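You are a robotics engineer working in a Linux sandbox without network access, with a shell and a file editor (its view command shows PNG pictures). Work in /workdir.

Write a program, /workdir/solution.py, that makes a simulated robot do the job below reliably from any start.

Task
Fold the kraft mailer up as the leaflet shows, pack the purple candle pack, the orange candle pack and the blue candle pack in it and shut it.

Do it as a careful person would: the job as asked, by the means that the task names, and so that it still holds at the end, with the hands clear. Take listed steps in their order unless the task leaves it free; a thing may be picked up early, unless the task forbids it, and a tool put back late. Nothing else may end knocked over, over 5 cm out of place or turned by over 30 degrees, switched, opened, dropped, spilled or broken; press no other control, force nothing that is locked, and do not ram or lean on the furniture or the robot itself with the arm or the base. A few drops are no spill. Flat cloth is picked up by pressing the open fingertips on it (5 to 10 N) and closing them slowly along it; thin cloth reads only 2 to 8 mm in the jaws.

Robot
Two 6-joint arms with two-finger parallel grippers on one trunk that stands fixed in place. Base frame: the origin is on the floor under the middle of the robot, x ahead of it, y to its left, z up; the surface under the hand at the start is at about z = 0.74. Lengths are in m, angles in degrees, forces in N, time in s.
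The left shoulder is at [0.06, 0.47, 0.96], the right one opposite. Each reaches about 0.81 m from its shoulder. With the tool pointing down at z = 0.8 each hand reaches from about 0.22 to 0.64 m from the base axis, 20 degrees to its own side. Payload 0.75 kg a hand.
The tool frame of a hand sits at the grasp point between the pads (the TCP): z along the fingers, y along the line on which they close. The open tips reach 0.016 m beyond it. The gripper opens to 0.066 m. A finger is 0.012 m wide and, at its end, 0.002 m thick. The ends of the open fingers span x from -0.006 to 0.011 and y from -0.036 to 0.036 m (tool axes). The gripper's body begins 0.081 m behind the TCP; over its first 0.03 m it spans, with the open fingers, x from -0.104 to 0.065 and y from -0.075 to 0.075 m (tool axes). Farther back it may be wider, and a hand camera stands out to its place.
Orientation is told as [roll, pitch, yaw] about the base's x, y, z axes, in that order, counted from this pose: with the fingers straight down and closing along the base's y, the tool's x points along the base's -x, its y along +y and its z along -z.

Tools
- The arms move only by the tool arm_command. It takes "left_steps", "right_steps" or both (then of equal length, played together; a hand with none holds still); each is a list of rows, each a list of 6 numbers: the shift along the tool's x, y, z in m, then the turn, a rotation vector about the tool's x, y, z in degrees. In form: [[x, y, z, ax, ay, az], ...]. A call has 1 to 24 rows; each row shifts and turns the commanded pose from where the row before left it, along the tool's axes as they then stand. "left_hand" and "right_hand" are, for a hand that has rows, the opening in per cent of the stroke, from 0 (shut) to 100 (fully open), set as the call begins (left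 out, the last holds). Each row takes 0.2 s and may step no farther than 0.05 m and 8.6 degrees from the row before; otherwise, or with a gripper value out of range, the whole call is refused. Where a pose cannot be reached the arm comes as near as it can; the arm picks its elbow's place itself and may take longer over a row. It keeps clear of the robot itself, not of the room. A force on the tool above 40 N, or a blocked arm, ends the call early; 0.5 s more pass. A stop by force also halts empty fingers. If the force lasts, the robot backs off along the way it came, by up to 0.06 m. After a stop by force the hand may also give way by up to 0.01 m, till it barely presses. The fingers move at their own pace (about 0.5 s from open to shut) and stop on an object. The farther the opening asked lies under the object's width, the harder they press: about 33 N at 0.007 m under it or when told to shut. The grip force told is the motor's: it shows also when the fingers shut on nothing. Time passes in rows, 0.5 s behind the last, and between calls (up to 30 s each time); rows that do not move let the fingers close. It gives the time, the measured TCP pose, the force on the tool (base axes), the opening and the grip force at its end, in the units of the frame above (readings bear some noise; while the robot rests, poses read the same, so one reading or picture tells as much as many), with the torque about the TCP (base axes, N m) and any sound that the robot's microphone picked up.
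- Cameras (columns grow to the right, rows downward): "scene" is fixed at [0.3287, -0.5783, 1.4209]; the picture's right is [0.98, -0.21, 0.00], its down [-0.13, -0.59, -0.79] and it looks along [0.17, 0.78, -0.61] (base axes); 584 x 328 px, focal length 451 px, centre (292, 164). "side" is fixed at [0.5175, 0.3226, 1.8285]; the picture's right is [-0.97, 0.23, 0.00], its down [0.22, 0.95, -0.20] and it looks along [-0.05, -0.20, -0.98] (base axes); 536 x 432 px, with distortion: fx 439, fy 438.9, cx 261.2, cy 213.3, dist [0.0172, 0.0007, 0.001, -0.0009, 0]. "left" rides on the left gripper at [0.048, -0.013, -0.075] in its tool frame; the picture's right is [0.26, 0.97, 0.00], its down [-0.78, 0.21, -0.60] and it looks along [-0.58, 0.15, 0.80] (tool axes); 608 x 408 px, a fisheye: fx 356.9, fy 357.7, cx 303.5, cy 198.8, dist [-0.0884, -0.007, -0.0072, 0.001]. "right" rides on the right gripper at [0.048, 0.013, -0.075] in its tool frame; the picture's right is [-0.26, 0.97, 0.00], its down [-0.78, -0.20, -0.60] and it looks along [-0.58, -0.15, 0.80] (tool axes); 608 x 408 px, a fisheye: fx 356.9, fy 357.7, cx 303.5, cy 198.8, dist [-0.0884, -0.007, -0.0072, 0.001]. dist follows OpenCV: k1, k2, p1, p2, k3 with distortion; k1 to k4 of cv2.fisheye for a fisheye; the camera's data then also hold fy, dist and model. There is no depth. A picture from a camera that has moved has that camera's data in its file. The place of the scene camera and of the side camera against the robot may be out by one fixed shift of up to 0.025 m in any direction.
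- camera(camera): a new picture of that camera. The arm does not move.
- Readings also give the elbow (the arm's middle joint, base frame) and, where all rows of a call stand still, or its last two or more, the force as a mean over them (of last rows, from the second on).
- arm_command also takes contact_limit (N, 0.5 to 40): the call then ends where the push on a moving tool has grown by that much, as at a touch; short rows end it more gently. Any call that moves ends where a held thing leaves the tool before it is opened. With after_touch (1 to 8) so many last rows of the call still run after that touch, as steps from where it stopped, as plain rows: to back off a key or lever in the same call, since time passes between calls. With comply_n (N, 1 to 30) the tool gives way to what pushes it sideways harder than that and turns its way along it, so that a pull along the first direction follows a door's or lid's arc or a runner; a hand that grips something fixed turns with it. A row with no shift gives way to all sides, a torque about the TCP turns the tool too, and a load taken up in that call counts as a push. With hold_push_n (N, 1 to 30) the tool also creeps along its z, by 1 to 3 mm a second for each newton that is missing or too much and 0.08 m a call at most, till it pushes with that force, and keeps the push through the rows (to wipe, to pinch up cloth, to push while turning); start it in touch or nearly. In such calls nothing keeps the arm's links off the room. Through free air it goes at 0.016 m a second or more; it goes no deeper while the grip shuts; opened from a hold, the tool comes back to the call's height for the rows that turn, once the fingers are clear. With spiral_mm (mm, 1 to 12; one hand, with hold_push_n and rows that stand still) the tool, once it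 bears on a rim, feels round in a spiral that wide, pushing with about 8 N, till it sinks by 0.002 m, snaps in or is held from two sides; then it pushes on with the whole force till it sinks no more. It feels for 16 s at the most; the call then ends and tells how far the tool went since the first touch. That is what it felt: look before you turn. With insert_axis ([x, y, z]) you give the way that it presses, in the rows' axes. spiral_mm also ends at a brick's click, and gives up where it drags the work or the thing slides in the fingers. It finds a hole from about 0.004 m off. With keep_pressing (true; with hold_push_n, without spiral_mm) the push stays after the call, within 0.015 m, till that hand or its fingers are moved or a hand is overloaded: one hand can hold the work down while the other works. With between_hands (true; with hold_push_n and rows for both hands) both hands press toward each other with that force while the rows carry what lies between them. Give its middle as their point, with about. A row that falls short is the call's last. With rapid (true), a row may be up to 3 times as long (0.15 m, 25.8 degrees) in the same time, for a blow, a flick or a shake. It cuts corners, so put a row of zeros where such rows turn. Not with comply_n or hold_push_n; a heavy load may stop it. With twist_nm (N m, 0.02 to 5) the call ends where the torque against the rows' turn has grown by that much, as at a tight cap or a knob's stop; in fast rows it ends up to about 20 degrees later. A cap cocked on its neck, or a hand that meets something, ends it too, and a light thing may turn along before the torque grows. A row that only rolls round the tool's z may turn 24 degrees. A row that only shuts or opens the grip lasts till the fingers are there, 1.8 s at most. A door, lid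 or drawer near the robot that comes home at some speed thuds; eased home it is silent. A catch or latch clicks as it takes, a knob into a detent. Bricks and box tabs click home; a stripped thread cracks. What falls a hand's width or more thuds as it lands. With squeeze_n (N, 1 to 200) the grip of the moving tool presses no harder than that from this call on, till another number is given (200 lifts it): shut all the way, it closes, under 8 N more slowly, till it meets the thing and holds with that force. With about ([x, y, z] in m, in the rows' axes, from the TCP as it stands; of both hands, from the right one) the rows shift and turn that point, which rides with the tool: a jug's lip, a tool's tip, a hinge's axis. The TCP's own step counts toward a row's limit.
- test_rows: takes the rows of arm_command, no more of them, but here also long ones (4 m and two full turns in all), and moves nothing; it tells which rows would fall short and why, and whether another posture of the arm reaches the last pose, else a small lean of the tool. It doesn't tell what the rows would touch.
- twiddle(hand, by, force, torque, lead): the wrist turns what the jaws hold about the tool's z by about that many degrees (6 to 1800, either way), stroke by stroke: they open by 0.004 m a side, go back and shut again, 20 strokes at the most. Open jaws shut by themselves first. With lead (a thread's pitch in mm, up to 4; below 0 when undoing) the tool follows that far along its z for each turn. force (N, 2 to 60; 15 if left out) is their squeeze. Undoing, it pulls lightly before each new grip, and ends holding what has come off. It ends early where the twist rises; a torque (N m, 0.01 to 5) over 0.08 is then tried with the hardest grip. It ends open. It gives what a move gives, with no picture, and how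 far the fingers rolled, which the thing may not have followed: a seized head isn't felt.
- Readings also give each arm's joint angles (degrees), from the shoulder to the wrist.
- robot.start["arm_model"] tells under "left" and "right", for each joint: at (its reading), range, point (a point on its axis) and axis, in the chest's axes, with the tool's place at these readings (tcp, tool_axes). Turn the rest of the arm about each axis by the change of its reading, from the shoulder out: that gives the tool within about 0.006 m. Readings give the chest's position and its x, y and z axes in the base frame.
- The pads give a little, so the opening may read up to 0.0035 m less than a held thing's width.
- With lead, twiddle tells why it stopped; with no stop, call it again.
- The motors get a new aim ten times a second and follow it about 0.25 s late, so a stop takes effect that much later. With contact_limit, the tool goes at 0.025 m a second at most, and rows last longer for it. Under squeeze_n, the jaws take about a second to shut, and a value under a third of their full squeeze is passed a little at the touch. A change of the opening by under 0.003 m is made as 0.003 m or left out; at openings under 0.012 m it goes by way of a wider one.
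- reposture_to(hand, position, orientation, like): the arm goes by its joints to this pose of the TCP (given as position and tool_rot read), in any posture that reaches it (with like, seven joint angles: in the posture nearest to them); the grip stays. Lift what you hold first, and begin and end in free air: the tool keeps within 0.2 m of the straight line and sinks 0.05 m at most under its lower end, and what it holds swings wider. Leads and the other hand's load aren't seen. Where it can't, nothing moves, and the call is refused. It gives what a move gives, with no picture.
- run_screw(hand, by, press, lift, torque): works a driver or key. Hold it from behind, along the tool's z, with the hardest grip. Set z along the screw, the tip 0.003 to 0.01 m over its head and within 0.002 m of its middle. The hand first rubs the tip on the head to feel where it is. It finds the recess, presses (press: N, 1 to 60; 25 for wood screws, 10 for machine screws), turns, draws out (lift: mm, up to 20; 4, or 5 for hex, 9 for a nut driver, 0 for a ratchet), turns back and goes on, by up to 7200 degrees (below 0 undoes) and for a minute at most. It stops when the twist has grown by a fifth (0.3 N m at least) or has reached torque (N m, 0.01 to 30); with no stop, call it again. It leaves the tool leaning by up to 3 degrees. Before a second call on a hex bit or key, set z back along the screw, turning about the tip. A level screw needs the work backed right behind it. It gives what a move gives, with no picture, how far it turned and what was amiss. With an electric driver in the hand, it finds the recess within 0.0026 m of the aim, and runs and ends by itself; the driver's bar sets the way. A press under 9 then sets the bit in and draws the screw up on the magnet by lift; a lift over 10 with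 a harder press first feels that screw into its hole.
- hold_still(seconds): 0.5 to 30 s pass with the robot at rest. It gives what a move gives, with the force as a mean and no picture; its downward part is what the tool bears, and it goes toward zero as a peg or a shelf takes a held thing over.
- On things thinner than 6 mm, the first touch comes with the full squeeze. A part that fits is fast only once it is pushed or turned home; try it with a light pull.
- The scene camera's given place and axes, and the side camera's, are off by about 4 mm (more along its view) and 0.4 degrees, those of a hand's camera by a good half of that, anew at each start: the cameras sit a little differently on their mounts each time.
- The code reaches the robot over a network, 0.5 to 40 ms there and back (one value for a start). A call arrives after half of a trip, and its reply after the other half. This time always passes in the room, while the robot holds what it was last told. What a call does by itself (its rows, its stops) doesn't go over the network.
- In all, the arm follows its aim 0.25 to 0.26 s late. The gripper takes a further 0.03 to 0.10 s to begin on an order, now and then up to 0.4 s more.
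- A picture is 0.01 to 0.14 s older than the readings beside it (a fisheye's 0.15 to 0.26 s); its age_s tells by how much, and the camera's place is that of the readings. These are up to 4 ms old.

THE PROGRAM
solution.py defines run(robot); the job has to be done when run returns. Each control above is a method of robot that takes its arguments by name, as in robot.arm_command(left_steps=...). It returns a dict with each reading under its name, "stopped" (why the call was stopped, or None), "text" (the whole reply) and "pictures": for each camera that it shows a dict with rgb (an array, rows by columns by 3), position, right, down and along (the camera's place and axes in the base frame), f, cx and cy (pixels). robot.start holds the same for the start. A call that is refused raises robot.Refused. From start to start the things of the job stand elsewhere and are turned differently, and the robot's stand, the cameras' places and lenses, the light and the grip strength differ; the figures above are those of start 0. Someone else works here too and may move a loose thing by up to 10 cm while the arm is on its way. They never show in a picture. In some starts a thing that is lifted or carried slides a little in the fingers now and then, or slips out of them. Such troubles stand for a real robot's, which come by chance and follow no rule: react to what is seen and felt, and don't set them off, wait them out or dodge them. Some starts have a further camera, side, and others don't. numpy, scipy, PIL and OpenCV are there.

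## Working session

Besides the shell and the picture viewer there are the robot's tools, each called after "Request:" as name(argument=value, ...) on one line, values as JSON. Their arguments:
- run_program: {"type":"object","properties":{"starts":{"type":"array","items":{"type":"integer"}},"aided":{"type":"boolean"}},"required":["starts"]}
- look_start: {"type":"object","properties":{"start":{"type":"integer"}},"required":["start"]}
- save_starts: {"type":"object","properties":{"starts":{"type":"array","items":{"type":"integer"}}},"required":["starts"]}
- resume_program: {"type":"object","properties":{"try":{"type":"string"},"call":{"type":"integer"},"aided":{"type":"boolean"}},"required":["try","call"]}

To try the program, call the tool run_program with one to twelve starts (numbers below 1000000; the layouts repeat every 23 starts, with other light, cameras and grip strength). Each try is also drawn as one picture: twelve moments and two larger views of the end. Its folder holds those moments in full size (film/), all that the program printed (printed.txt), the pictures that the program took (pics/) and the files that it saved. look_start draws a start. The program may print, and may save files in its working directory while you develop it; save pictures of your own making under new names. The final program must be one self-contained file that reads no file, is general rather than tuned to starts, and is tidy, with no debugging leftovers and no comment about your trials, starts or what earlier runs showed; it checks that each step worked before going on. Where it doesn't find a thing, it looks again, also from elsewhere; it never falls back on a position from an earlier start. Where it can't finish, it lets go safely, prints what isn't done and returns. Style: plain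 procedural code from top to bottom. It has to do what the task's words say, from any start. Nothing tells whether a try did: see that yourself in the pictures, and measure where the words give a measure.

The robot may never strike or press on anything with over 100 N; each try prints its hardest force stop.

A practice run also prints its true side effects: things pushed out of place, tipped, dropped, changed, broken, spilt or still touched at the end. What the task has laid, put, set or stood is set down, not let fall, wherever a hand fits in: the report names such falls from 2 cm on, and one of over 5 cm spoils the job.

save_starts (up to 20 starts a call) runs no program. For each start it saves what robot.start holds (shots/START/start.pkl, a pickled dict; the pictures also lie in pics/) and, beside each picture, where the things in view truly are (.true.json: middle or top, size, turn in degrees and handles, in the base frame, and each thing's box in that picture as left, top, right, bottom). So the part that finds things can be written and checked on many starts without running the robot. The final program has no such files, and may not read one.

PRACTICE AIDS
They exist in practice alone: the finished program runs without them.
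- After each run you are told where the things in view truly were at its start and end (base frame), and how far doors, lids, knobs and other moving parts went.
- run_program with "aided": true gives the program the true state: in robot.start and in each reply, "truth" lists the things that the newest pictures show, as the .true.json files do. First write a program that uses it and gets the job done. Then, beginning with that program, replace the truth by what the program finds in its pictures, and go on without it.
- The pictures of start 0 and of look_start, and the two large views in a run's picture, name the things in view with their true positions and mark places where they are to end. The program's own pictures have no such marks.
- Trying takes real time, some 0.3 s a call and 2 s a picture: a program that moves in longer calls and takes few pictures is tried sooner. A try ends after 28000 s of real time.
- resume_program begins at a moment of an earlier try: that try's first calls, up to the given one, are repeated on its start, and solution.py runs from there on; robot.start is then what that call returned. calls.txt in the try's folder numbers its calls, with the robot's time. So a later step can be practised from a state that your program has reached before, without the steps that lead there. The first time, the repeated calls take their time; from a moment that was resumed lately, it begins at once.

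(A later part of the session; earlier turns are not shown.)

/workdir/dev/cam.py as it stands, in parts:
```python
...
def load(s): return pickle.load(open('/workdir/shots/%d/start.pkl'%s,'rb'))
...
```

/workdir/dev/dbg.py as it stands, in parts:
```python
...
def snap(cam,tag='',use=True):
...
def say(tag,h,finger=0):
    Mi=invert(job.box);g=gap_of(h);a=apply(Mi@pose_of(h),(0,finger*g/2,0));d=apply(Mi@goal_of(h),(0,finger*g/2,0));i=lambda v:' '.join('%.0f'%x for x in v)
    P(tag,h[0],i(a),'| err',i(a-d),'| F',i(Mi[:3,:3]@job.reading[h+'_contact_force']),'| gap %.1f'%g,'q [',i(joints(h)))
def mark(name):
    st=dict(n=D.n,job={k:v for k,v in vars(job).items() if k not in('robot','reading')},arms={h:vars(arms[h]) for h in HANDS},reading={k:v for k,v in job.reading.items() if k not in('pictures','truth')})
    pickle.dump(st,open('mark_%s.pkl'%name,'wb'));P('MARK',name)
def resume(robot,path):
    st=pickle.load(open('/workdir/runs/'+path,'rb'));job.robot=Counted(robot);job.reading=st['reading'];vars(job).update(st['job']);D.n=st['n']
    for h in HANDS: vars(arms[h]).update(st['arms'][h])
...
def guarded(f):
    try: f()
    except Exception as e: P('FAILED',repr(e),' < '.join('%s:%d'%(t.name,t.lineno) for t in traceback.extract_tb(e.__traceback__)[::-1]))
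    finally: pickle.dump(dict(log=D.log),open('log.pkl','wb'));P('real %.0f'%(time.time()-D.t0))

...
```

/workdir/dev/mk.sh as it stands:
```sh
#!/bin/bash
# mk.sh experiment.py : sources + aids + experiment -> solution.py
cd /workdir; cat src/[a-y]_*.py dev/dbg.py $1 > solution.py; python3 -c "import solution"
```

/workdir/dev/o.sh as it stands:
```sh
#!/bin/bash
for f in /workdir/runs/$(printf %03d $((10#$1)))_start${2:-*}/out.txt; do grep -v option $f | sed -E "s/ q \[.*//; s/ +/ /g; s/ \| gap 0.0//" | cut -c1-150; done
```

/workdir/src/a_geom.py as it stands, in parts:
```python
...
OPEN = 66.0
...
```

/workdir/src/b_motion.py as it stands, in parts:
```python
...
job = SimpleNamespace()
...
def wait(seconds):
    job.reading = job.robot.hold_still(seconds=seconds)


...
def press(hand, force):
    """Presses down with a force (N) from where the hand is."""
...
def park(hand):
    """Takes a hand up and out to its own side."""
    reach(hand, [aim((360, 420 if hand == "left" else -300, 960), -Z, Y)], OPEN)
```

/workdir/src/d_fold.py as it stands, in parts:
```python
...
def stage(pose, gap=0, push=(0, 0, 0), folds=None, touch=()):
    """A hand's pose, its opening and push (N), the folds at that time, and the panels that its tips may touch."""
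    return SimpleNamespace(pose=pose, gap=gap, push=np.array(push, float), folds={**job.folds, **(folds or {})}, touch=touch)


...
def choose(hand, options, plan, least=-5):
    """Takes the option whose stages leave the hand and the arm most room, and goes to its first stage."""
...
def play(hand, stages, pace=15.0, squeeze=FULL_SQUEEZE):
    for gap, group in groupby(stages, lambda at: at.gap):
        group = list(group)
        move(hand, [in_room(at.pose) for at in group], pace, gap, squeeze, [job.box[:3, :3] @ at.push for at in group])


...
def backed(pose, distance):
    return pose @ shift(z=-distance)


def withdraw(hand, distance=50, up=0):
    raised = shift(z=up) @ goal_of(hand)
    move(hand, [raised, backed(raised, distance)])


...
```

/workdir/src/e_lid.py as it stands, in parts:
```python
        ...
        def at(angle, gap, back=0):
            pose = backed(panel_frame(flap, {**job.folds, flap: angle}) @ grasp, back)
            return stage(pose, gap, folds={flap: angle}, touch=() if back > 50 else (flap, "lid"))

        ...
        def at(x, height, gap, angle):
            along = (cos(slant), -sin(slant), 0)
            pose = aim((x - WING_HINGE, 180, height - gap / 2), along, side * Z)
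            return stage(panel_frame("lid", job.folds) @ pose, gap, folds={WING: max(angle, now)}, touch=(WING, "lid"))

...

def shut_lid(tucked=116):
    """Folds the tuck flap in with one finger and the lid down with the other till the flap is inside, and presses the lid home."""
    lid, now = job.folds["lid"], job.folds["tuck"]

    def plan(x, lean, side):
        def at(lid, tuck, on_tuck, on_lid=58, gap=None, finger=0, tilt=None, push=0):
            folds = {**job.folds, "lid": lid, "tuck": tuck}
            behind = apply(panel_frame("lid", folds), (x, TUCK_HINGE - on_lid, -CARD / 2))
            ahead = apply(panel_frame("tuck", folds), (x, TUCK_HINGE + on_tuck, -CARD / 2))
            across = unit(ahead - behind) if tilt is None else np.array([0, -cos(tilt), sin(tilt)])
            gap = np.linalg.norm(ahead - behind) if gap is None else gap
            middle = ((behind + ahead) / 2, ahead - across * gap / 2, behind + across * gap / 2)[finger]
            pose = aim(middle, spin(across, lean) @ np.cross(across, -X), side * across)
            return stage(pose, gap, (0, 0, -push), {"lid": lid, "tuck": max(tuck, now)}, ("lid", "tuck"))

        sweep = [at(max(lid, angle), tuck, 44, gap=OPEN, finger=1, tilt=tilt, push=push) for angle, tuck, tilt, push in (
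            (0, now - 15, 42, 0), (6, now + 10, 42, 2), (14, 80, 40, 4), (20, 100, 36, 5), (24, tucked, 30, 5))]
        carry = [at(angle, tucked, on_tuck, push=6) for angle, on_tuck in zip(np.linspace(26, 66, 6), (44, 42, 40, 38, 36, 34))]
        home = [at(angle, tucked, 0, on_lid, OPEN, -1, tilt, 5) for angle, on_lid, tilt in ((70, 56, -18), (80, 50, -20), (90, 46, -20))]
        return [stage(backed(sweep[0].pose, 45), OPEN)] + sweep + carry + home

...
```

View /workdir/m1.png

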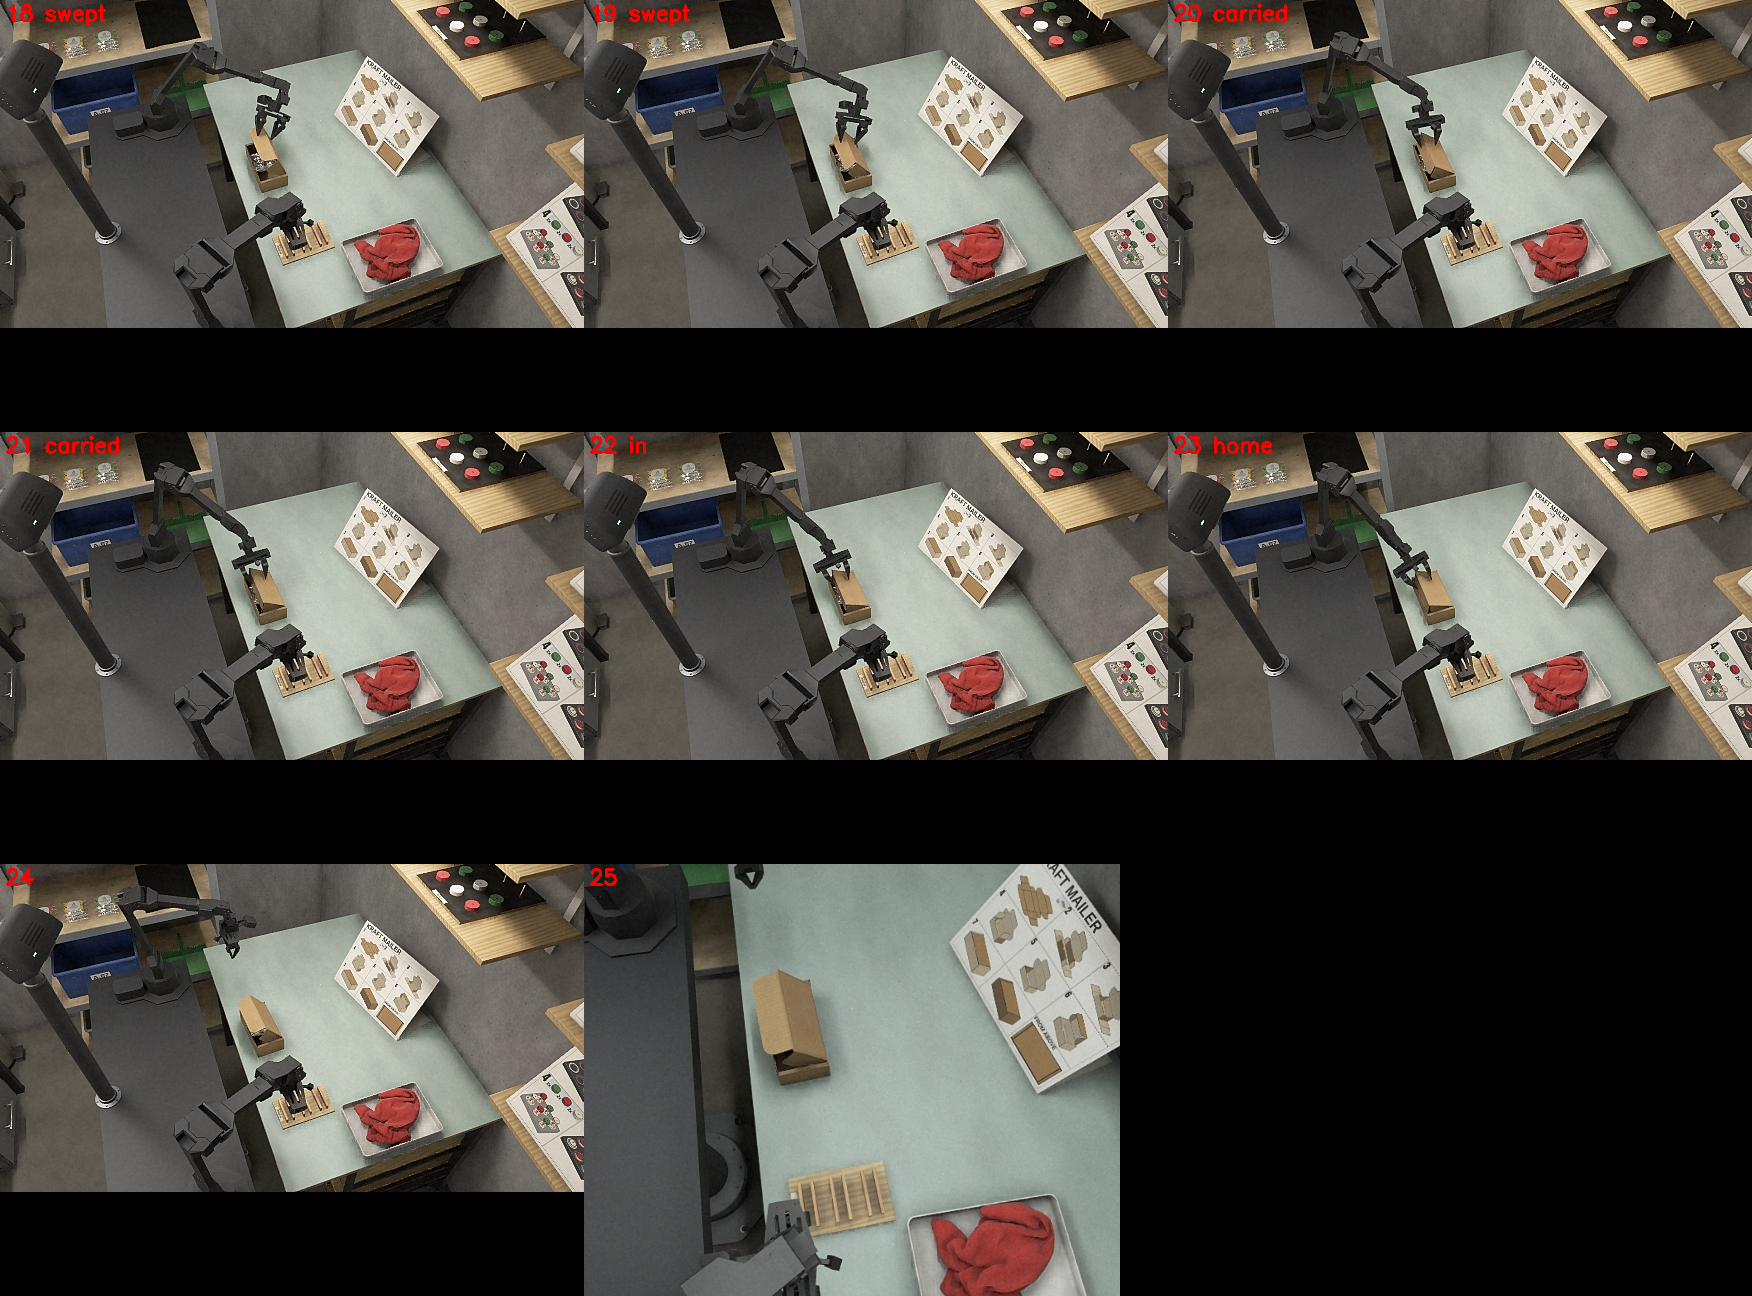

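```bash
cd /workdir; python3 - <<'E'
s=open('src/e_lid.py').read()
a=s.index("        carry = [at(angle, tucked, on_tuck")
s=s[:a]+'''        carry = [at(angle, tuck, on_tuck, push=6) for angle, tuck, on_tuck in (
            (26, tucked, 44), (34, tucked, 42), (42, tucked, 40), (50, tucked, 38), (57, tucked, 36), (62, tucked - 3, 35), (66, 104, 33))]
        home = [at(angle, 100, 0, on_lid, OPEN, -1, tilt, 6)
                for angle, on_lid, tilt in ((68, 56, -8), (72, 54, 12), (80, 48, 16), (90, 40, 12), (90, 22, 12))]
        return [stage(backed(sweep[0].pose, 45), OPEN)] + sweep + carry + home

    stages = choose("left", product((-30, -10), (35, 45, 25), (1, -1)), plan)
    play("left", stages[1:8], 8)
    for i in range(8, len(stages)):
        play("left", stages[i:i + 1], 6)
        say("stage %d" % i, "left")
        snap("scene", "carried", False)
    press("left", 15)
    say("home", "left")
    snap("scene", "home", False)
    withdraw("left", 60, 15)
    job.folds.update({"lid": 90, "tuck": 90})
'''
s=s.replace("def shut_lid(tucked=116)","def shut_lid(tucked=113)")
open('src/e_lid.py','w').write(s)
E
cat > dev/e30.py <<'E'

def run(robot):
    resume(robot,'079_start12/mark_tuck.pkl');guarded(go)
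def see(tag=''): snap('scene',tag);snap('side',tag)
def go():
    shut_lid();see();park('left');see();wait(10);see();mark('shut')
E
dev/mk.sh dev/e30.py; cat dev/dry.py; ls runs | tail -3
```

```text
"""dry run of solution.py: kinematics only"""
import sys,os,pickle;sys.path.insert(0,'/workdir');os.makedirs('/tmp/dry',exist_ok=True);os.chdir('/tmp/dry')
import solution as S,numpy as np,time
from scipy.spatial.transform import Rotation as Rot
class Dry:
    Refused=Exception
    def __init__(s,st):
        s.start=pickle.load(open('/workdir/shots/%d/start.pkl'%st,'rb'));sys.path.insert(0,'/workdir/dev');import cam
        s.start['truth']=list(cam.truth(st).values());s.r={k:v for k,v in s.start.items() if k not in('pictures','truth')}
    def reply(s,dt):
        r=dict(S.job.reading);r.pop('pictures',0);r['clock']=r['clock']+dt;r['stopped']=None;r['text']=''
        for h in S.HANDS:
            q=S.arms[h].goal-S.arms[h].offset if not hasattr(s,'like') or s.like[0]!=h else s.like[1];p=S.forward(h,q)@S.frame(-S.TIP)
            r[h+'_position']=p[:3,3]/1000;r[h+'_tool_rot']=Rot.from_matrix(p[:3,:3]@S.DOWN).as_euler('xyz',degrees=True);r[h+'_joint angles']=np.insert(q*S.JOINT_SIGN[h],2,0)
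        s.__dict__.pop('like',0);return r
    def arm_command(s,**k):
        n=len(k.get('left_steps') or k.get('right_steps'));r=s.reply(.5+.2*n)
        for h in S.HANDS:
            if h+'_hand' in k: r[h+'_finger_gap']=max(.002,k[h+'_hand']*.00066)
            for row in k.get(h+'_steps',[]): assert np.linalg.norm(row[:3])<=.05 and np.linalg.norm(row[3:])<=8.6,row
        return r
    def reposture_to(s,hand,like,**k):
        s.like=(hand,np.array(like)[[0,1,3,4,5,6]]*S.JOINT_SIGN[hand]);return s.reply(3)
    def hold_still(s,seconds): return s.reply(seconds)
    def camera(s,camera): return dict(pictures={camera:s.start['pictures'].get(camera)},truth=[dict(name='x',now=9)])
S.D.dry=True
S.run(Dry(int(sys.argv[1]) if len(sys.argv)>1 else 3));print(open('/tmp/dry/out.txt').read())
077_start12
078_start12
079_start12
```

Request:
resume_program(try="079_start12", call=559, aided=true)

```text
start 12: the program ran to its end; ended at 953 s after 41 calls; force stops 0; side effects: none; picture: runs/080_start12/film.png
truly, at the start (base frame, m): kraft mailer middle [0.398, 0.108, 0.741], turned -59.0 degrees; candle pack middle [0.369, -0.212, 0.787], turned -88.0 degrees; kraft mailer inside top [0.401, 0.11, 0.743], turned -59.0 degrees; candle pack middle [0.433, -0.21, 0.787], turned -88.0 degrees; candle pack middle [0.497, -0.209, 0.787], turned -88.0 degrees; order rack middle [0.433, -0.21, 0.756], turned -88.0 degrees; kraft mailer right front ear middle [0.387, -0.042, 0.741], turned to -0.0 degrees (shut 90.0, open 0.0); kraft mailer front wall middle [0.323, 0.064, 0.741], turned to 0.0 degrees (shut 90.0, open 0.0); kraft mailer left front ear middle [0.261, 0.171, 0.741], turned to -0.0 degrees (shut 90.0, open 0.0); kraft mailer left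 outer wall middle [0.328, 0.225, 0.741], turned to -0.0 degrees (shut 90.0, open 0.0); kraft mailer right inner wall middle [0.503, -0.07, 0.741], turned to 0.0 degrees (shut 90.0, open 0.0); kraft mailer right wall top middle [0.485, -0.04, 0.741], turned to 0.0 degrees (shut 90.0, open 0.0); kraft mailer left wall top middle [0.31, 0.256, 0.741], turned to -0.0 degrees (shut 90.0, open 0.0); kraft mailer right outer wall middle [0.467, -0.009, 0.741], turned to -0.0 degrees (shut 90.0, open 0.0); kraft mailer back wall middle [0.472, 0.152, 0.741], turned to -0.0 degrees (shut 90.0, open 0.0); kraft mailer left back ear middle [0.408, 0.258, 0.741], turned to 0.0 degrees (shut 90.0, open 0.0)
truly, at the end (base frame, m): kraft mailer middle [0.385, 0.152, 0.741], turned -84.0 degrees; kraft mailer inside top [0.389, 0.152, 0.743], turned -84.0 degrees; candle pack middle [0.385, 0.18, 0.768], turned 2.0 degrees; candle pack middle [0.389, 0.179, 0.784], turned 2.0 degrees; kraft mailer left wall top middle [0.374, 0.251, 0.806], turned to 92.0 degrees (shut 90.0, open 0.0); order rack middle [0.431, -0.211, 0.756], turned -88.0 degrees; kraft mailer left outer wall middle [0.374, 0.255, 0.774], turned to 89.6 degrees (shut 90.0, open 0.0); kraft mailer left inner wall middle [0.375, 0.247, 0.774], turned to 87.4 degrees (shut 90.0, open 0.0); kraft mailer left front ear middle [0.345, 0.248, 0.772], turned to 89.5 degrees (shut 90.0, open 0.0); kraft mailer tuck flap middle [0.325, 0.145, 0.866], turned to 42.3 degrees (shut 90.0, open 0.0); kraft mailer lid middle [0.395, 0.153, 0.838], turned to 52.4 degrees (shut 90.0, open 0.0); kraft mailer back wall middle [0.438, 0.157, 0.774], turned to 91.2 degrees (shut 90.0, open 0.0); kraft mailer front wall middle [0.332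, 0.146, 0.774], turned to 90.4 degrees (shut 90.0, open 0.0); kraft mailer right wall top middle [0.396, 0.052, 0.806], turned to 92.7 degrees (shut 90.0, open 0.0); kraft mailer right lid wing middle [0.391, 0.061, 0.818], turned to 92.5 degrees (shut 90.0, open 0.0); kraft mailer right front ear middle [0.366, 0.049, 0.772], turned to 89.5 degrees (shut 90.0, open 0.0)
truly, parts that move: kraft mailer right front ear turns from 90 (shut) to 0 (open) degrees: -0 at the start, -0 to 89.5 on the way, 89.5 at the end; kraft mailer front wall turns from 90 (shut) to 0 (open) degrees: 0 at the start, 0 to 90.4 on the way, 90.4 at the end; kraft mailer left front ear turns from 90 (shut) to 0 (open) degrees: -0 at the start, -0 to 89.5 on the way, 89.5 at the end; kraft mailer left outer wall turns from 90 (shut) to 0 (open) degrees: -0 at the start, -0 to 89.8 on the way, 89.6 at the end; kraft mailer right inner wall turns from 90 (shut) to 0 (open) degrees: 0 at the start, 0 to 86.6 on the way, 86.6 at the end; kraft mailer right wall top turns from 90 (shut) to 0 (open) degrees: 0 at the start, 0 to 92.9 on the way, 92.7 at the end; kraft mailer left wall top turns from 90 (shut) to 0 (open) degrees: -0 at the start, -0 to 93.3 on the way, 92 at the end; kraft mailer right outer wall turns from 90 (shut) to 0 (open) degrees: -0 at the start, -0 to 89.6 on the way, 89.6 at the end
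```

```bash
cd /workdir; dev/o.sh 80
```

```text
#567 t922 stage 8 l -11 -10 104 | err -1 -4 -2 | F 4 8 1 | gap 59.0
#568 t922 [0] carried scene (415 151 -90) fr=90 ba=91 li=54 tu=89 Lfrea=90 Lwi=93 Lou=90 Lto=92 Lin=87 Rwi=92 Rto=93
#569 t923 stage 9 l -11 -14 97 | err -1 -3 -2 | F 3 6 1 | gap 59.0
#570 t923 [1] carried scene (415 151 -90) fr=90 ba=91 li=61 tu=87 Lfrea=90 Lwi=93 Lou=90 Lto=92 Lin=87 Rwi=92 Rto=93
#571 t924 stage 10 l -12 -18 90 | err -2 -4 -1 | F 3 6 0 | gap 59.2
#572 t924 [2] carried scene (415 151 -90) fr=90 ba=91 li=66 tu=84 Lfrea=90 Lwi=93 Lou=90 Lto=92 Lin=87 Rwi=92 Rto=93
#573 t926 stage 11 l -12 -20 84 | err -2 -3 -1 | F 2 5 0 | gap 59.0
#574 t926 [3] carried scene (415 151 -90) fr=90 ba=91 li=70 tu=81 Lfrea=90 Lwi=93 Lou=90 Lto=92 Lin=87 Rwi=92 Rto=93
#575 t927 stage 12 l -12 -24 80 | err -2 -4 -2 | F 3 5 -1 | gap 62.8
#576 t927 [4] carried scene (415 151 -90) fr=90 ba=91 li=74 tu=70 Lfrea=90 Lwi=93 Lou=90 Lto=92 Lin=87 Rwi=92 Rto=93
#577 t928 stage 13 l -13 -27 79 | err -3 -2 -3 | F 2 5 -3 | gap 65.9
#578 t928 [5] carried scene (414 151 -90) fr=90 ba=91 li=76 tu=58 Lfrea=90 Lwi=93 Lou=90 Lto=92 Lin=87 Rwi=92 Rto=93
#579 t931 stage 14 l -12 -28 88 | err -2 -0 -2 | F -3 -4 3 | gap 65.9
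#580 t931 [6] carried scene (413 152 -90) fr=90 ba=91 li=78 tu=52 Lfrea=90 Lwi=93 Lou=90 Lto=92 Lin=87 Rwi=92 Rto=93
#581 t932 stage 15 l -13 -33 86 | err -3 2 -1 | F -2 -4 4 | gap 65.9
#582 t932 [7] carried scene (408 152 -89) fr=90 ba=91 li=83 tu=52 Lfrea=90 Lwi=93 Lou=90 Lto=92 Lin=87 Rwi=92 Rto=93
#583 t933 stage 16 l -14 -37 80 | err -4 8 6 | F 3 10 4 | gap 65.9
#584 t933 [8] carried scene (407 153 -89) fr=90 ba=91 li=86 tu=47 Lfrea=90 Lwi=93 Lou=90 Lto=92 Lin=87 Rwi=92 Rto=93
#585 t934 stage 17 l -12 -56 80 | err -2 7 6 | F 3 10 4 | gap 65.9
#586 t934 [9] carried scene (390 150 -85) fr=90 ba=91 li=86 tu=46 Lfrea=90 Lwi=93 Lou=90 Lto=92 Lin=87 Rwi=92 Rto=93
#589 t937 home l -12 -57 79 | err -2 6 5 | F 2 6 14 | gap 65.9
#590 t937 [10] home scene (390 150 -85) fr=90 ba=91 li=86 tu=42 Lfrea=90 Lwi=93 Lou=90 Lto=92 Lin=87 Rwi=92 Rto=93
#592 t938 [11] scene (385 152 -84) fr=90 ba=91 li=52 tu=42 Lfrea=90 Lwi=93 Lou=90 Lto=92 Lin=87 Rwi=92 Rto=93
#593 t938 [12] side (385 152 -84) fr=90 ba=91 li=52 tu=42 Lfrea=90 Lou=90 Lto=92 Lin=87 Rwi=92 Rto=93 Rin=87
#596 t943 [13] scene (385 152 -84) fr=90 ba=91 li=52 tu=42 Lfrea=90 Lou=90 Lto=92 Lin=87 Rwi=92 Rto=93
#597 t943 [14] side (385 152 -84) fr=90 ba=91 li=52 tu=42 Lfrea=90 Lou=90 Lto=92 Lin=87 Rwi=92 Rto=93
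#599 t953 [15] scene (385 152 -84) fr=90 ba=91 li=52 tu=42 Lfrea=90 Lou=90 Lto=92 Lin=87 Rwi=92 Rto=93
#600 t953 [16] side (385 152 -84) fr=90 ba=91 li=52 tu=42 Lfrea=90 Lou=90 Lto=92 Lin=87 Rwi=92 Rto=93
#600 t953 MARK shut
#600 t953 real 380
```

```bash
cd /workdir; python3 - <<'E'
s=open('src/e_lid.py').read()
a=s.index('    stages = choose("left", product((-30, -10), (35')
b=s.index('    press("left", 15)')
s=s[:a]+'''    stages = choose("left", product((-30,), (35, 45, 25), (1, -1)), plan)
    play("left", stages[1:4], 8)
    for i in range(4, len(stages)):
        play("left", stages[i:i + 1], 6)
        say("stage %d" % i, "left")
        snap("scene", "carried", False)
'''+s[b:]
s=s.replace("def shut_lid(tucked=113)","def shut_lid(tucked=116)")
s=s.replace("(57, tucked, 36), (62, tucked - 3, 35), (66, 104, 33))","(58, tucked, 36), (64, tucked - 3, 35), (68, 106, 33))").replace("((68, 56, -8), (72, 54, 12), (80, 48, 16), (90, 40, 12), (90, 22, 12))","((70, 56, -8), (74, 54, 12), (82, 48, 16), (90, 44, 12))")
open('src/e_lid.py','w').write(s)
E
dev/mk.sh dev/e30.py
```

```text
(no output)
```

Request:
resume_program(try="079_start12", call=559, aided=true)

```text
start 12: the program ran to its end; ended at 962 s after 48 calls; force stops 0; side effects: none; picture: runs/081_start12/film.png
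truly, at the start (base frame, m): kraft mailer middle [0.398, 0.108, 0.741], turned -59.0 degrees; candle pack middle [0.369, -0.212, 0.787], turned -88.0 degrees; kraft mailer inside top [0.401, 0.11, 0.743], turned -59.0 degrees; candle pack middle [0.433, -0.21, 0.787], turned -88.0 degrees; candle pack middle [0.497, -0.209, 0.787], turned -88.0 degrees; order rack middle [0.433, -0.21, 0.756], turned -88.0 degrees; kraft mailer right front ear middle [0.387, -0.042, 0.741], turned to -0.0 degrees (shut 90.0, open 0.0); kraft mailer front wall middle [0.323, 0.064, 0.741], turned to 0.0 degrees (shut 90.0, open 0.0); kraft mailer left front ear middle [0.261, 0.171, 0.741], turned to -0.0 degrees (shut 90.0, open 0.0); kraft mailer left outer wall middle [0.328, 0.225, 0.741], turned to -0.0 degrees (shut 90.0, open 0.0); kraft mailer right inner wall middle [0.503, -0.07, 0.741], turned to 0.0 degrees (shut 90.0, open 0.0); kraft mailer right wall top middle [0.485, -0.04, 0.741], turned to 0.0 degrees (shut 90.0, open 0.0); kraft mailer left wall top middle [0.31, 0.256, 0.741], turned to -0.0 degrees (shut 90.0, open 0.0); kraft mailer right outer wall middle [0.467, -0.009, 0.741], turned to -0.0 degrees (shut 90.0, open 0.0); kraft mailer back wall middle [0.472, 0.152, 0.741], turned to -0.0 degrees (shut 90.0, open 0.0); kraft mailer left back ear middle [0.408, 0.258, 0.741], turned to 0.0 degrees (shut 90.0, open 0.0)
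truly, at the end (base frame, m): kraft mailer middle [0.389, 0.153, 0.741], turned -86.0 degrees; candle pack middle [0.392, 0.186, 0.751], turned -2.0 degrees; kraft mailer inside top [0.393, 0.153, 0.743], turned -86.0 degrees; candle pack middle [0.393, 0.183, 0.768], turned -1.0 degrees; candle pack middle [0.397, 0.182, 0.784], turned -1.0 degrees; kraft mailer left wall top middle [0.382, 0.253, 0.806], turned to 92.0 degrees (shut 90.0, open 0.0); order rack middle [0.431, -0.211, 0.756], turned -88.0 degrees; kraft mailer left outer wall middle [0.381, 0.256, 0.774], turned to 89.6 degrees (shut 90.0, open 0.0); kraft mailer left lid wing middle [0.384, 0.244, 0.78], turned to 92.7 degrees (shut 90.0, open 0.0); kraft mailer left inner wall middle [0.382, 0.249, 0.774], turned to 87.4 degrees (shut 90.0, open 0.0); kraft mailer lid middle [0.389, 0.153, 0.804], turned to 91.3 degrees (shut 90.0, open 0.0); kraft mailer front wall middle [0.335, 0.149, 0.774], turned to 89.2 degrees (shut 90.0, open 0.0); kraft mailer tuck flap middle [0.338, 0.149, 0.773], turned to 88.3 degrees (shut 90.0, open 0.0); kraft mailer back wall middle [0.442, 0.157, 0.774], turned to 91.2 degrees (shut 90.0, open 0.0); kraft mailer right wall top middle [0.396, 0.053, 0.806], turned to 92.7 degrees (shut 90.0, open 0.0); kraft mailer right front ear middle [0.366, 0.051, 0.773], turned to 89.5 degrees (shut 90.0, open 0.0)
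truly, parts that move: kraft mailer right front ear turns from 90 (shut) to 0 (open) degrees: -0 at the start, -0 to 89.5 on the way, 89.5 at the end; kraft mailer front wall turns from 90 (shut) to 0 (open) degrees: 0 at the start, 0 to 89.4 on the way, 89.2 at the end; kraft mailer left front ear turns from 90 (shut) to 0 (open) degrees: -0 at the start, -0 to 89.5 on the way, 89.5 at the end; kraft mailer left outer wall turns from 90 (shut) to 0 (open) degrees: -0 at the start, -0 to 89.6 on the way, 89.6 at the end; kraft mailer right inner wall turns from 90 (shut) to 0 (open) degrees: 0 at the start, 0 to 0 on the way, 0 at the end; kraft mailer right wall top turns from 90 (shut) to 0 (open) degrees: 0 at the start, 0 to 92.8 on the way, 92.7 at the end; kraft mailer left wall top turns from 90 (shut) to 0 (open) degrees: -0 at the start, -0 to 92 on the way, 92 at the end; kraft mailer right outer wall turns from 90 (shut) to 0 (open) degrees: -0 at the start, -0 to -0 on the way, -0 at the end
```

```bash
cd /workdir; dev/o.sh 81 | sed -E 's/ L[a-z]+=[0-9]+| R[a-z]+=[0-9]+//g'; grep option runs/081*/out.txt runs/080*/out.txt; grep option runs/079*/out.txt | tail -3
```

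```text
#566 t923 stage 4 l -33 7 134 | err -3 2 8 | F 2 6 7 | gap 65.9
#567 t923 [0] carried scene (408 152 -89) fr=89 ba=91 li=25 tu=79
#568 t924 stage 5 l -33 8 118 | err -3 -1 4 | F 1 6 5 | gap 65.9
#569 t924 [1] carried scene (408 152 -89) fr=89 ba=91 li=30 tu=105
#570 t927 stage 6 l -32 4 117 | err -2 -3 -2 | F 4 8 2 | gap 56.3
#571 t927 [2] carried scene (407 151 -89) fr=89 ba=91 li=31 tu=112
#572 t928 stage 7 l -32 -1 112 | err -2 -1 -1 | F 4 7 1 | gap 56.5
#573 t928 [3] carried scene (407 151 -89) fr=89 ba=91 li=37 tu=112
#574 t929 stage 8 l -33 -6 105 | err -3 -1 -0 | F 3 6 1 | gap 56.7
#575 t929 [4] carried scene (407 151 -89) fr=89 ba=91 li=43 tu=111
#576 t931 stage 9 l -32 -10 98 | err -2 -0 0 | F 3 7 2 | gap 56.9
#577 t931 [5] carried scene (407 151 -89) fr=89 ba=91 li=49 tu=111
#578 t931 !! arm_command stopped in row 3 (left hand): the held thing left the tool; the commanded pose is now the measured one ['stopped in row 3 (le
#580 t934 stage 10 l -32 -13 90 | err -2 1 0 | F 4 8 1 | gap 56.7
#581 t934 [6] carried scene (403 151 -89) fr=89 ba=91 li=54 tu=118
#582 t936 stage 11 l -32 -16 85 | err -2 1 2 | F 4 7 1 | gap 56.7
#583 t936 [7] carried scene (402 151 -88) fr=89 ba=91 li=59 tu=117
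#584 t937 stage 12 l -32 -20 81 | err -2 -0 2 | F 1 3 1 | gap 61.3
#585 t937 [8] carried scene (400 151 -88) fr=89 ba=91 li=62 tu=112
#586 t938 stage 13 l -32 -23 83 | err -2 3 2 | F -2 -4 6 | gap 65.9
#587 t938 [9] carried scene (400 151 -88) fr=89 ba=91 li=61 tu=106
#588 t941 stage 14 l -32 -25 89 | err -2 3 1 | F -2 -4 5 | gap 65.9
#589 t941 [10] carried scene (399 151 -88) fr=89 ba=91 li=68 tu=104
#590 t942 stage 15 l -33 -32 85 | err -3 3 0 | F -3 -4 4 | gap 65.9
#591 t942 [11] carried scene (395 152 -87) fr=89 ba=91 li=78 tu=100
#592 t943 stage 16 l -33 -37 77 | err -3 4 2 | F 2 8 3 | gap 65.9
#593 t943 [12] carried scene (392 152 -87) fr=89 ba=91 li=87 tu=93
#596 t946 home l -35 -40 73 | err -5 1 -2 | F -0 3 14 | gap 65.9
#597 t946 [13] home scene (391 153 -86) fr=89 ba=91 li=91 tu=88
#599 t947 [14] scene (389 153 -86) fr=89 ba=91 li=91 tu=88
#600 t947 [15] side (389 153 -86) fr=89 ba=91 li=91 tu=88
#603 t952 [16] scene (389 153 -86) fr=89 ba=91 li=91 tu=88
#604 t952 [17] side (389 153 -86) fr=89 ba=91 li=91 tu=88
#606 t962 [18] scene (389 153 -86) fr=89 ba=91 li=91 tu=88
#607 t962 [19] side (389 153 -86) fr=89 ba=91 li=91 tu=88
#607 t962 MARK shut
#607 t962 real 63
runs/081_start12/out.txt:#559 t902   option (-30, 35, 1) card 2 arm 18
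runs/081_start12/out.txt:#559 t902   option (-30, 35, -1) card 2 arm 17
runs/081_start12/out.txt:#559 t902   option (-30, 25, 1) card 3 arm 5
runs/081_start12/out.txt:#559 t902   option (-30, 25, -1) card 3 arm 3
runs/080_start12/out.txt:#559 t902   option (-30, 35, 1) card 5 arm 18
runs/080_start12/out.txt:#559 t902   option (-30, 35, -1) card 6 arm 17
runs/080_start12/out.txt:#559 t902   option (-30, 25, 1) card 7 arm 5
runs/080_start12/out.txt:#559 t902   option (-30, 25, -1) card 7 arm 3
runs/080_start12/out.txt:#559 t902   option (-10, 35, -1) card 6 arm 18
runs/080_start12/out.txt:#559 t902   option (-10, 25, 1) card 7 arm -inf
runs/080_start12/out.txt:#559 t902   option (-10, 25, -1) card 7 arm -inf
#538 t857   option (-10, 25, -1) card 8 arm -inf
#559 t902   option (-30, 35, 1) card 1 arm 18
#559 t902   option (-30, 25, 1) card 1 arm 5
```

```bash
cd /workdir; cat dev/vis.py dev/cam.py dev/t5.py; ls runs/005_*/ runs/004_*/ | head -40; ls shots/12 shots/12/pics; ls /tmp/*.pkl
```

```text
from lib import *
from cam import *
from scipy import ndimage as ndi
HALF=[(0,-108.3),(5.5,-109.8),(9.5,-113.6),None,(12,-119),(99,-119),None,(102,-117.7),(127,-115.7),(149,-101.5),(149,-61),(145.5,-57.3),None,(151,-55.3),(169,-55.3),None,(172,-51.7),(239.3,-48),(239.3,-39),None,(239.3,-16),(239.3,16),None,(239.3,39),(239.3,48),(172,51.7),None,(169,55.3),(151,55.3),None,(145.5,57.3),(149,61),(149,101.5),(127,115.7),(108,117.3),None,(110,126.5),(125,138),(137,151),(149,168),(149,199.5),(95,219.5),None,(88,229),(88,266),(84.5,277),(77,283),(70,284.5),(0,284.5)]
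TH=.003
def outline(half=None,ds=4):
    half=half or HALF;P=[];N=[]
    for a,b in zip(half,half[1:]):
        if a is None or b is None: continue
        a=np.array(a,float);b=np.array(b,float);L=np.linalg.norm(b-a);t=(b-a)/L;n=max(1,int(L/ds))
        for i in range(n):
            for s in(1,-1):
                P.append((a+(b-a)*(i+.5)/n)*[s,1]);N.append([t[1]*s,-t[0]])
    return np.c_[np.array(P)/1000,np.zeros(len(P))],np.c_[np.array(N),np.zeros(len(P))]
def campose(p):
    R=np.array([p['right'],p['down'],p['along']]).T;u,_,v=np.linalg.svd(R);return T(p['position'],u@v)
def withpose(p,C):
    q=dict(p);q['position']=C[:3,3];q['right'],q['down'],q['along']=C[:3,:3].T;return q
def feat(rgb):
    f=cv2.GaussianBlur(rgb.astype(np.float32),(0,0),.8)
    return np.log(f[...,0]+6)-.5*np.log(f[...,2]+6)-.5*np.log(f[...,1]+6),f.mean(2)
def step(C,d): return C@T(d[:3],rv(d[3:]))
def pnp(pic,C,half=None,ranges=(45,35,25,16,10,6,4,3,3),dbg=None):
    """C: camera pose in the blank's frame"""
    P0,N=outline(half);k,g=feat(pic['rgb']);H,W=k.shape
    bright=np.percentile(g,80);bad=ndi.binary_dilation(ndi.binary_opening(g<.5*bright,iterations=3),iterations=3).astype(np.float32)
    for rg in ranges:
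        P=P0.copy();P[:,2]=np.where(((C[:3,3]-P)*N).sum(1)>0,0,TH)
        q=withpose(pic,C);uv=project(q,P);tn=project(q,P+.001*np.cross([0,0,1],N))-uv
        n=np.c_[tn[:,1],-tn[:,0]];n/=np.linalg.norm(n,axis=1)[:,None];n*=np.sign(((project(q,P+.001*N)-uv)*n).sum(1))[:,None]
        s=np.arange(-rg-4,rg+4.1,.5);X=(uv[:,None]+s[None,:,None]*n[:,None]).astype(np.float32)
        K=cv2.remap(k,X[...,0],X[...,1],cv2.INTER_LINEAR);B=cv2.remap(bad,X[...,0],X[...,1],cv2.INTER_LINEAR,borderValue=1)
        G=-ndi.gaussian_filter1d(K,2.5,axis=1,order=1)*(ndi.maximum_filter1d(B,7,axis=1)<.1)
        Gw=G*np.exp(-.5*(s/rg)**2);Gw[:,:8]=0;Gw[:,-8:]=0
        j=Gw.argmax(1).clip(1,len(s)-2);i=np.arange(len(j));a,b,c=G[i,j-1],G[i,j],G[i,j+1]
        good=(b>.018)&(b>=a*.97)&(b>=c*.97)&(a>0)&(c>0)&(((P-C[:3,3])@C[:3,2])>.02)
        e=s[j]+.5*np.clip(.5*(a-c)/(a-2*b+c-1e-9),-1,1)
        J=np.stack([((project(withpose(pic,step(C,d)),P)-uv)*n).sum(1)/1e-5 for d in np.eye(6)*1e-5],1)
        J,e=J[good],e[good]
        if len(e)<15: return C,None
        pr=np.diag(1/np.array([.02]*3+[.1]*3)**2)*(max(1,rg/3)**2*4 if rg>5 else .3)
        d=np.zeros(6)
        for it in range(8):
            r=e-J@d;w=1/(1+(r/max(.6,rg/5))**2);A=(J.T*w)@J+pr;d=np.linalg.solve(A,(J.T*w)@e)
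        C=step(C,d)
    if dbg is not None:
        im=pic['rgb'].copy()
        for u,gd in zip(uv,good):
            if 0<=u[0]<W and 0<=u[1]<H: im[int(u[1]+.5)%H,int(u[0]+.5)%W]=(0,0,255) if gd else (255,0,0)
        dbg.append(im)
    vis=(B[:,len(s)//2]<.1).sum()
    return C,dict(n=int((abs(r)<1.5).sum()),vis=int(vis),rms=float(np.sqrt((w*r*r).sum()/w.sum())),cov=np.linalg.inv(A))
def montage(ims,f,cols=3,scale=1):
    ims=[cv2.resize(i,None,fx=scale,fy=scale,interpolation=cv2.INTER_AREA if scale<1 else cv2.INTER_CUBIC) for i in ims]
    h=max(i.shape[0] for i in ims);w=max(i.shape[1] for i in ims);rows=-(-len(ims)//cols)
    W=np.zeros((h*rows,w*cols,3),np.uint8)
    for k,i in enumerate(ims): W[h*(k//cols):h*(k//cols)+i.shape[0],w*(k%cols):w*(k%cols)+i.shape[1]]=i
    cv2.imwrite(f,W[...,::-1])
import numpy as np, cv2, json, pickle, glob
def project(pic,P):
    P=np.asarray(P,float)
    d=P-np.array(pic['position'])
    R=np.array([pic['right'],pic['down'],pic['along']])
    c=d@R.T
    x,y=c[...,0]/c[...,2],c[...,1]/c[...,2]
    k=pic.get('dist');m=pic.get('model')
    if m=='fisheye':
        r=np.hypot(c[...,0],c[...,1])+1e-12;t=np.arctan2(r,c[...,2])
        td=t*(1+k[0]*t**2+k[1]*t**4+k[2]*t**6+k[3]*t**8)
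        x,y=c[...,0]/r*td,c[...,1]/r*td
    elif k is not None:
        r2=x*x+y*y;g=1+k[0]*r2+k[1]*r2**2+k[4]*r2**3
        x,y=x*g+2*k[2]*x*y+k[3]*(r2+2*x*x),y*g+k[2]*(r2+2*y*y)+2*k[3]*x*y
    return np.stack([pic['f']*x+pic['cx'],pic.get('fy',pic['f'])*y+pic['cy']],-1)
def ray(pic,uv):
    uv=np.asarray(uv,float).reshape(-1,1,2)
    K=np.array([[pic['f'],0,pic['cx']],[0,pic.get('fy',pic['f']),pic['cy']],[0,0,1]])
    k=pic.get('dist')
    if pic.get('model')=='fisheye': n=cv2.fisheye.undistortPoints(uv,K,np.array(k))
    else: n=cv2.undistortPoints(uv,K,np.array(k if k is not None else [0.]*5))
    n=n.reshape(-1,2)
    R=np.array([pic['right'],pic['down'],pic['along']])
    d=np.c_[n,np.ones(len(n))]@R
    return d/np.linalg.norm(d,axis=1)[:,None]
def tri(obs):
    A=np.zeros((3,3));b=np.zeros(3)
    for pic,uv in obs:
        d=ray(pic,uv)[0];M=np.eye(3)-np.outer(d,d);A+=M;b+=M@np.array(pic['position'])
    return np.linalg.solve(A,b)
def load(s): return pickle.load(open('/workdir/shots/%d/start.pkl'%s,'rb'))
def truth(s):
    th={}
    for f in glob.glob('/workdir/shots/%d/pics/*.true.json'%s):
        for t in json.load(open(f))['things']:
            k=t['name']
            if k=='candle pack': k+=str(t['centre'])
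            th[k]=t
    return th
def loadpic(f):
    p=json.load(open(f[:-4]+'.json')); p['rgb']=cv2.imread(f)[...,::-1].copy(); return p
def rect(pic,c,yaw,x0,x1,y0,y1,res,z=0.743):
    X,Y=np.meshgrid(np.arange(x0,x1,res),np.arange(y1,y0,-res))
    a=np.radians(yaw)
    P=np.stack([c[0]+X*np.cos(a)-Y*np.sin(a),c[1]+X*np.sin(a)+Y*np.cos(a),0*X+z],-1)
    uv=project(pic,P).astype(np.float32)
    return cv2.remap(pic['rgb'],uv[...,0],uv[...,1],cv2.INTER_CUBIC)
from vis import *
from scipy.optimize import least_squares
out=pickle.load(open('/tmp/res2.pkl','rb'))
def grav(h,q):
    M,J,pts,ax=fk(h,q,True)
    ms=[(0.8,pts[1]*.3+pts[2]*.7,2),(.7,(pts[2]+pts[3])/2,4),(.3,pts[3]+.04*M[:3,2],5),(.6,pts[3]+.11*M[:3,2]-.015*M[:3,0],6)]
    return np.array([sum(np.cross(p-pts[j],[0,0,-9.81*m])@ax[j] for m,p,k in ms if j<k) for j in range(6)])
for st in out:
    M=mailer(load(st)['truth']) if 0 else T(truth(st)['kraft mailer']['centre'][:2]+[.74],Rz(truth(st)['kraft mailer']['yaw']))
    for h in('left','right'):
        O=[o for o in out[st] if o[0]==h]
        G=[grav(h,o[1]) for o in O];L=[np.linalg.cholesky(np.linalg.inv(o[5]['cov']*.3+np.diag([.0004]*3+[.002]*3)**2)).T for o in O]
        def f(x,mode,show=False):
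            r=[];E=[]
            for o,g,l in zip(O,G,L):
                q=ik(h,o[2]);dq=x[:6].copy()
                if mode>=1: dq+=x[12:18]*g
                if mode>=2: dq+=x[18:24]*np.tanh(g/.05)
                if mode>=3: dq+=x[24:30]*np.sign(ik(h,o[6])-q)
                A=fk(h,q+dq);X=np.linalg.inv(o[2])@o[3]@T(x[6:9],rv(x[9:12]))
                D=np.linalg.inv(M@T([x[30],x[31],0],rv([0,0,x[32]]))@o[4])@A@X;d=np.r_[D[:3,3],Rot.from_matrix(D[:3,:3]).as_rotvec()];r.append(l@d)
                E.append((M@T([x[30],x[31],0],rv([0,0,x[32]]))@o[4]@np.linalg.inv(X))[:3,3]-A[:3,3])
            if show: return np.array(E)*1000
            return np.r_[np.concatenate(r),x[:6]/.03,x[6:9]/.003,x[9:12]/.005,x[12:18]/.02,x[18:30]/.01,x[30:32]/.0004,x[32]/.004]
        for mode in range(4):
            s=least_squares(f,np.zeros(33),args=(mode,),loss='soft_l1',x_scale=.01);x=s.x
            print(st,h,mode,round(s.cost),len(O),np.sqrt((f(x,mode,True)**2).mean(0)).round(1),'off',np.degrees(x[:6]).round(1),*((('cam',(x[6:9]*1000).round(1),np.degrees(x[9:12]).round(1)),) if mode==0 else ('',)),np.degrees(x[12:12+6*mode]).round(2).tolist())
runs/004_start3/:
calls.txt
film
film.png
log.pkl
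pics
printed.txt
solution.py

runs/005_start12/:
calls.txt
film
film.png
log.pkl
pics
printed.txt
solution.py

runs/005_start22/:
calls.txt
film
film.png
log.pkl
pics
printed.txt
solution.py

runs/005_start3/:
calls.txt
film
film.png
log.pkl
pics
printed.txt
solution.py
shots/12:
pics
start.pkl

shots/12/pics:
000_left.json
000_left.png
000_left.true.json
000_right.json
000_right.png
000_right.true.json
000_scene.json
000_scene.png
000_scene.true.json
000_side.json
000_side.png
000_side.true.json
/tmp/res.pkl
/tmp/res2.pkl
```

```bash
cd /workdir; python3 - <<'E'
import sys;sys.path.insert(0,'dev')
import pickle,numpy as np,cv2
ims=[]
for s in range(0,23):
    st=pickle.load(open(f'shots/{s}/start.pkl','rb'))
    ims.append(cv2.resize(st['pictures']['scene']['rgb'],(438,246),interpolation=cv2.INTER_AREA))
ims.append(ims[0]*0)
cv2.imwrite('m1.png',np.vstack([np.hstack(ims[i:i+4]) for i in range(0,24,4)])[...,::-1])
print({k:(v if k!='rgb' else v.shape) for k,v in st['pictures']['left'].items()})
print({k:(v if k!='rgb' else v.shape) for k,v in st['pictures']['scene'].items()})
E
```

```text
{'position': array([0.3059, 0.0185, 1.0674]), 'right': array([-0.2504,  0.9678,  0.0262]), 'down': array([0.7871, 0.1877, 0.5875]), 'along': array([ 0.5637,  0.1677, -0.8088]), 'f': 356.9, 'cx': 303.5, 'cy': 198.8, 'fy': 357.7, 'dist': array([-0.0884, -0.007 , -0.0072,  0.001 ]), 'model': 'fisheye', 'age_s': 0.232, 'rgb': (408, 608, 3)}
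{'position': array([-0.0664, -0.7922,  1.7896]), 'right': array([ 0.8448, -0.5351,  0.    ]), 'down': array([-0.3815, -0.6023, -0.7012]), 'along': array([ 0.3752,  0.5923, -0.713 ]), 'f': 450.6, 'cx': 292.0, 'cy': 164.0, 'age_s': 0.043, 'rgb': (328, 584, 3)}
```

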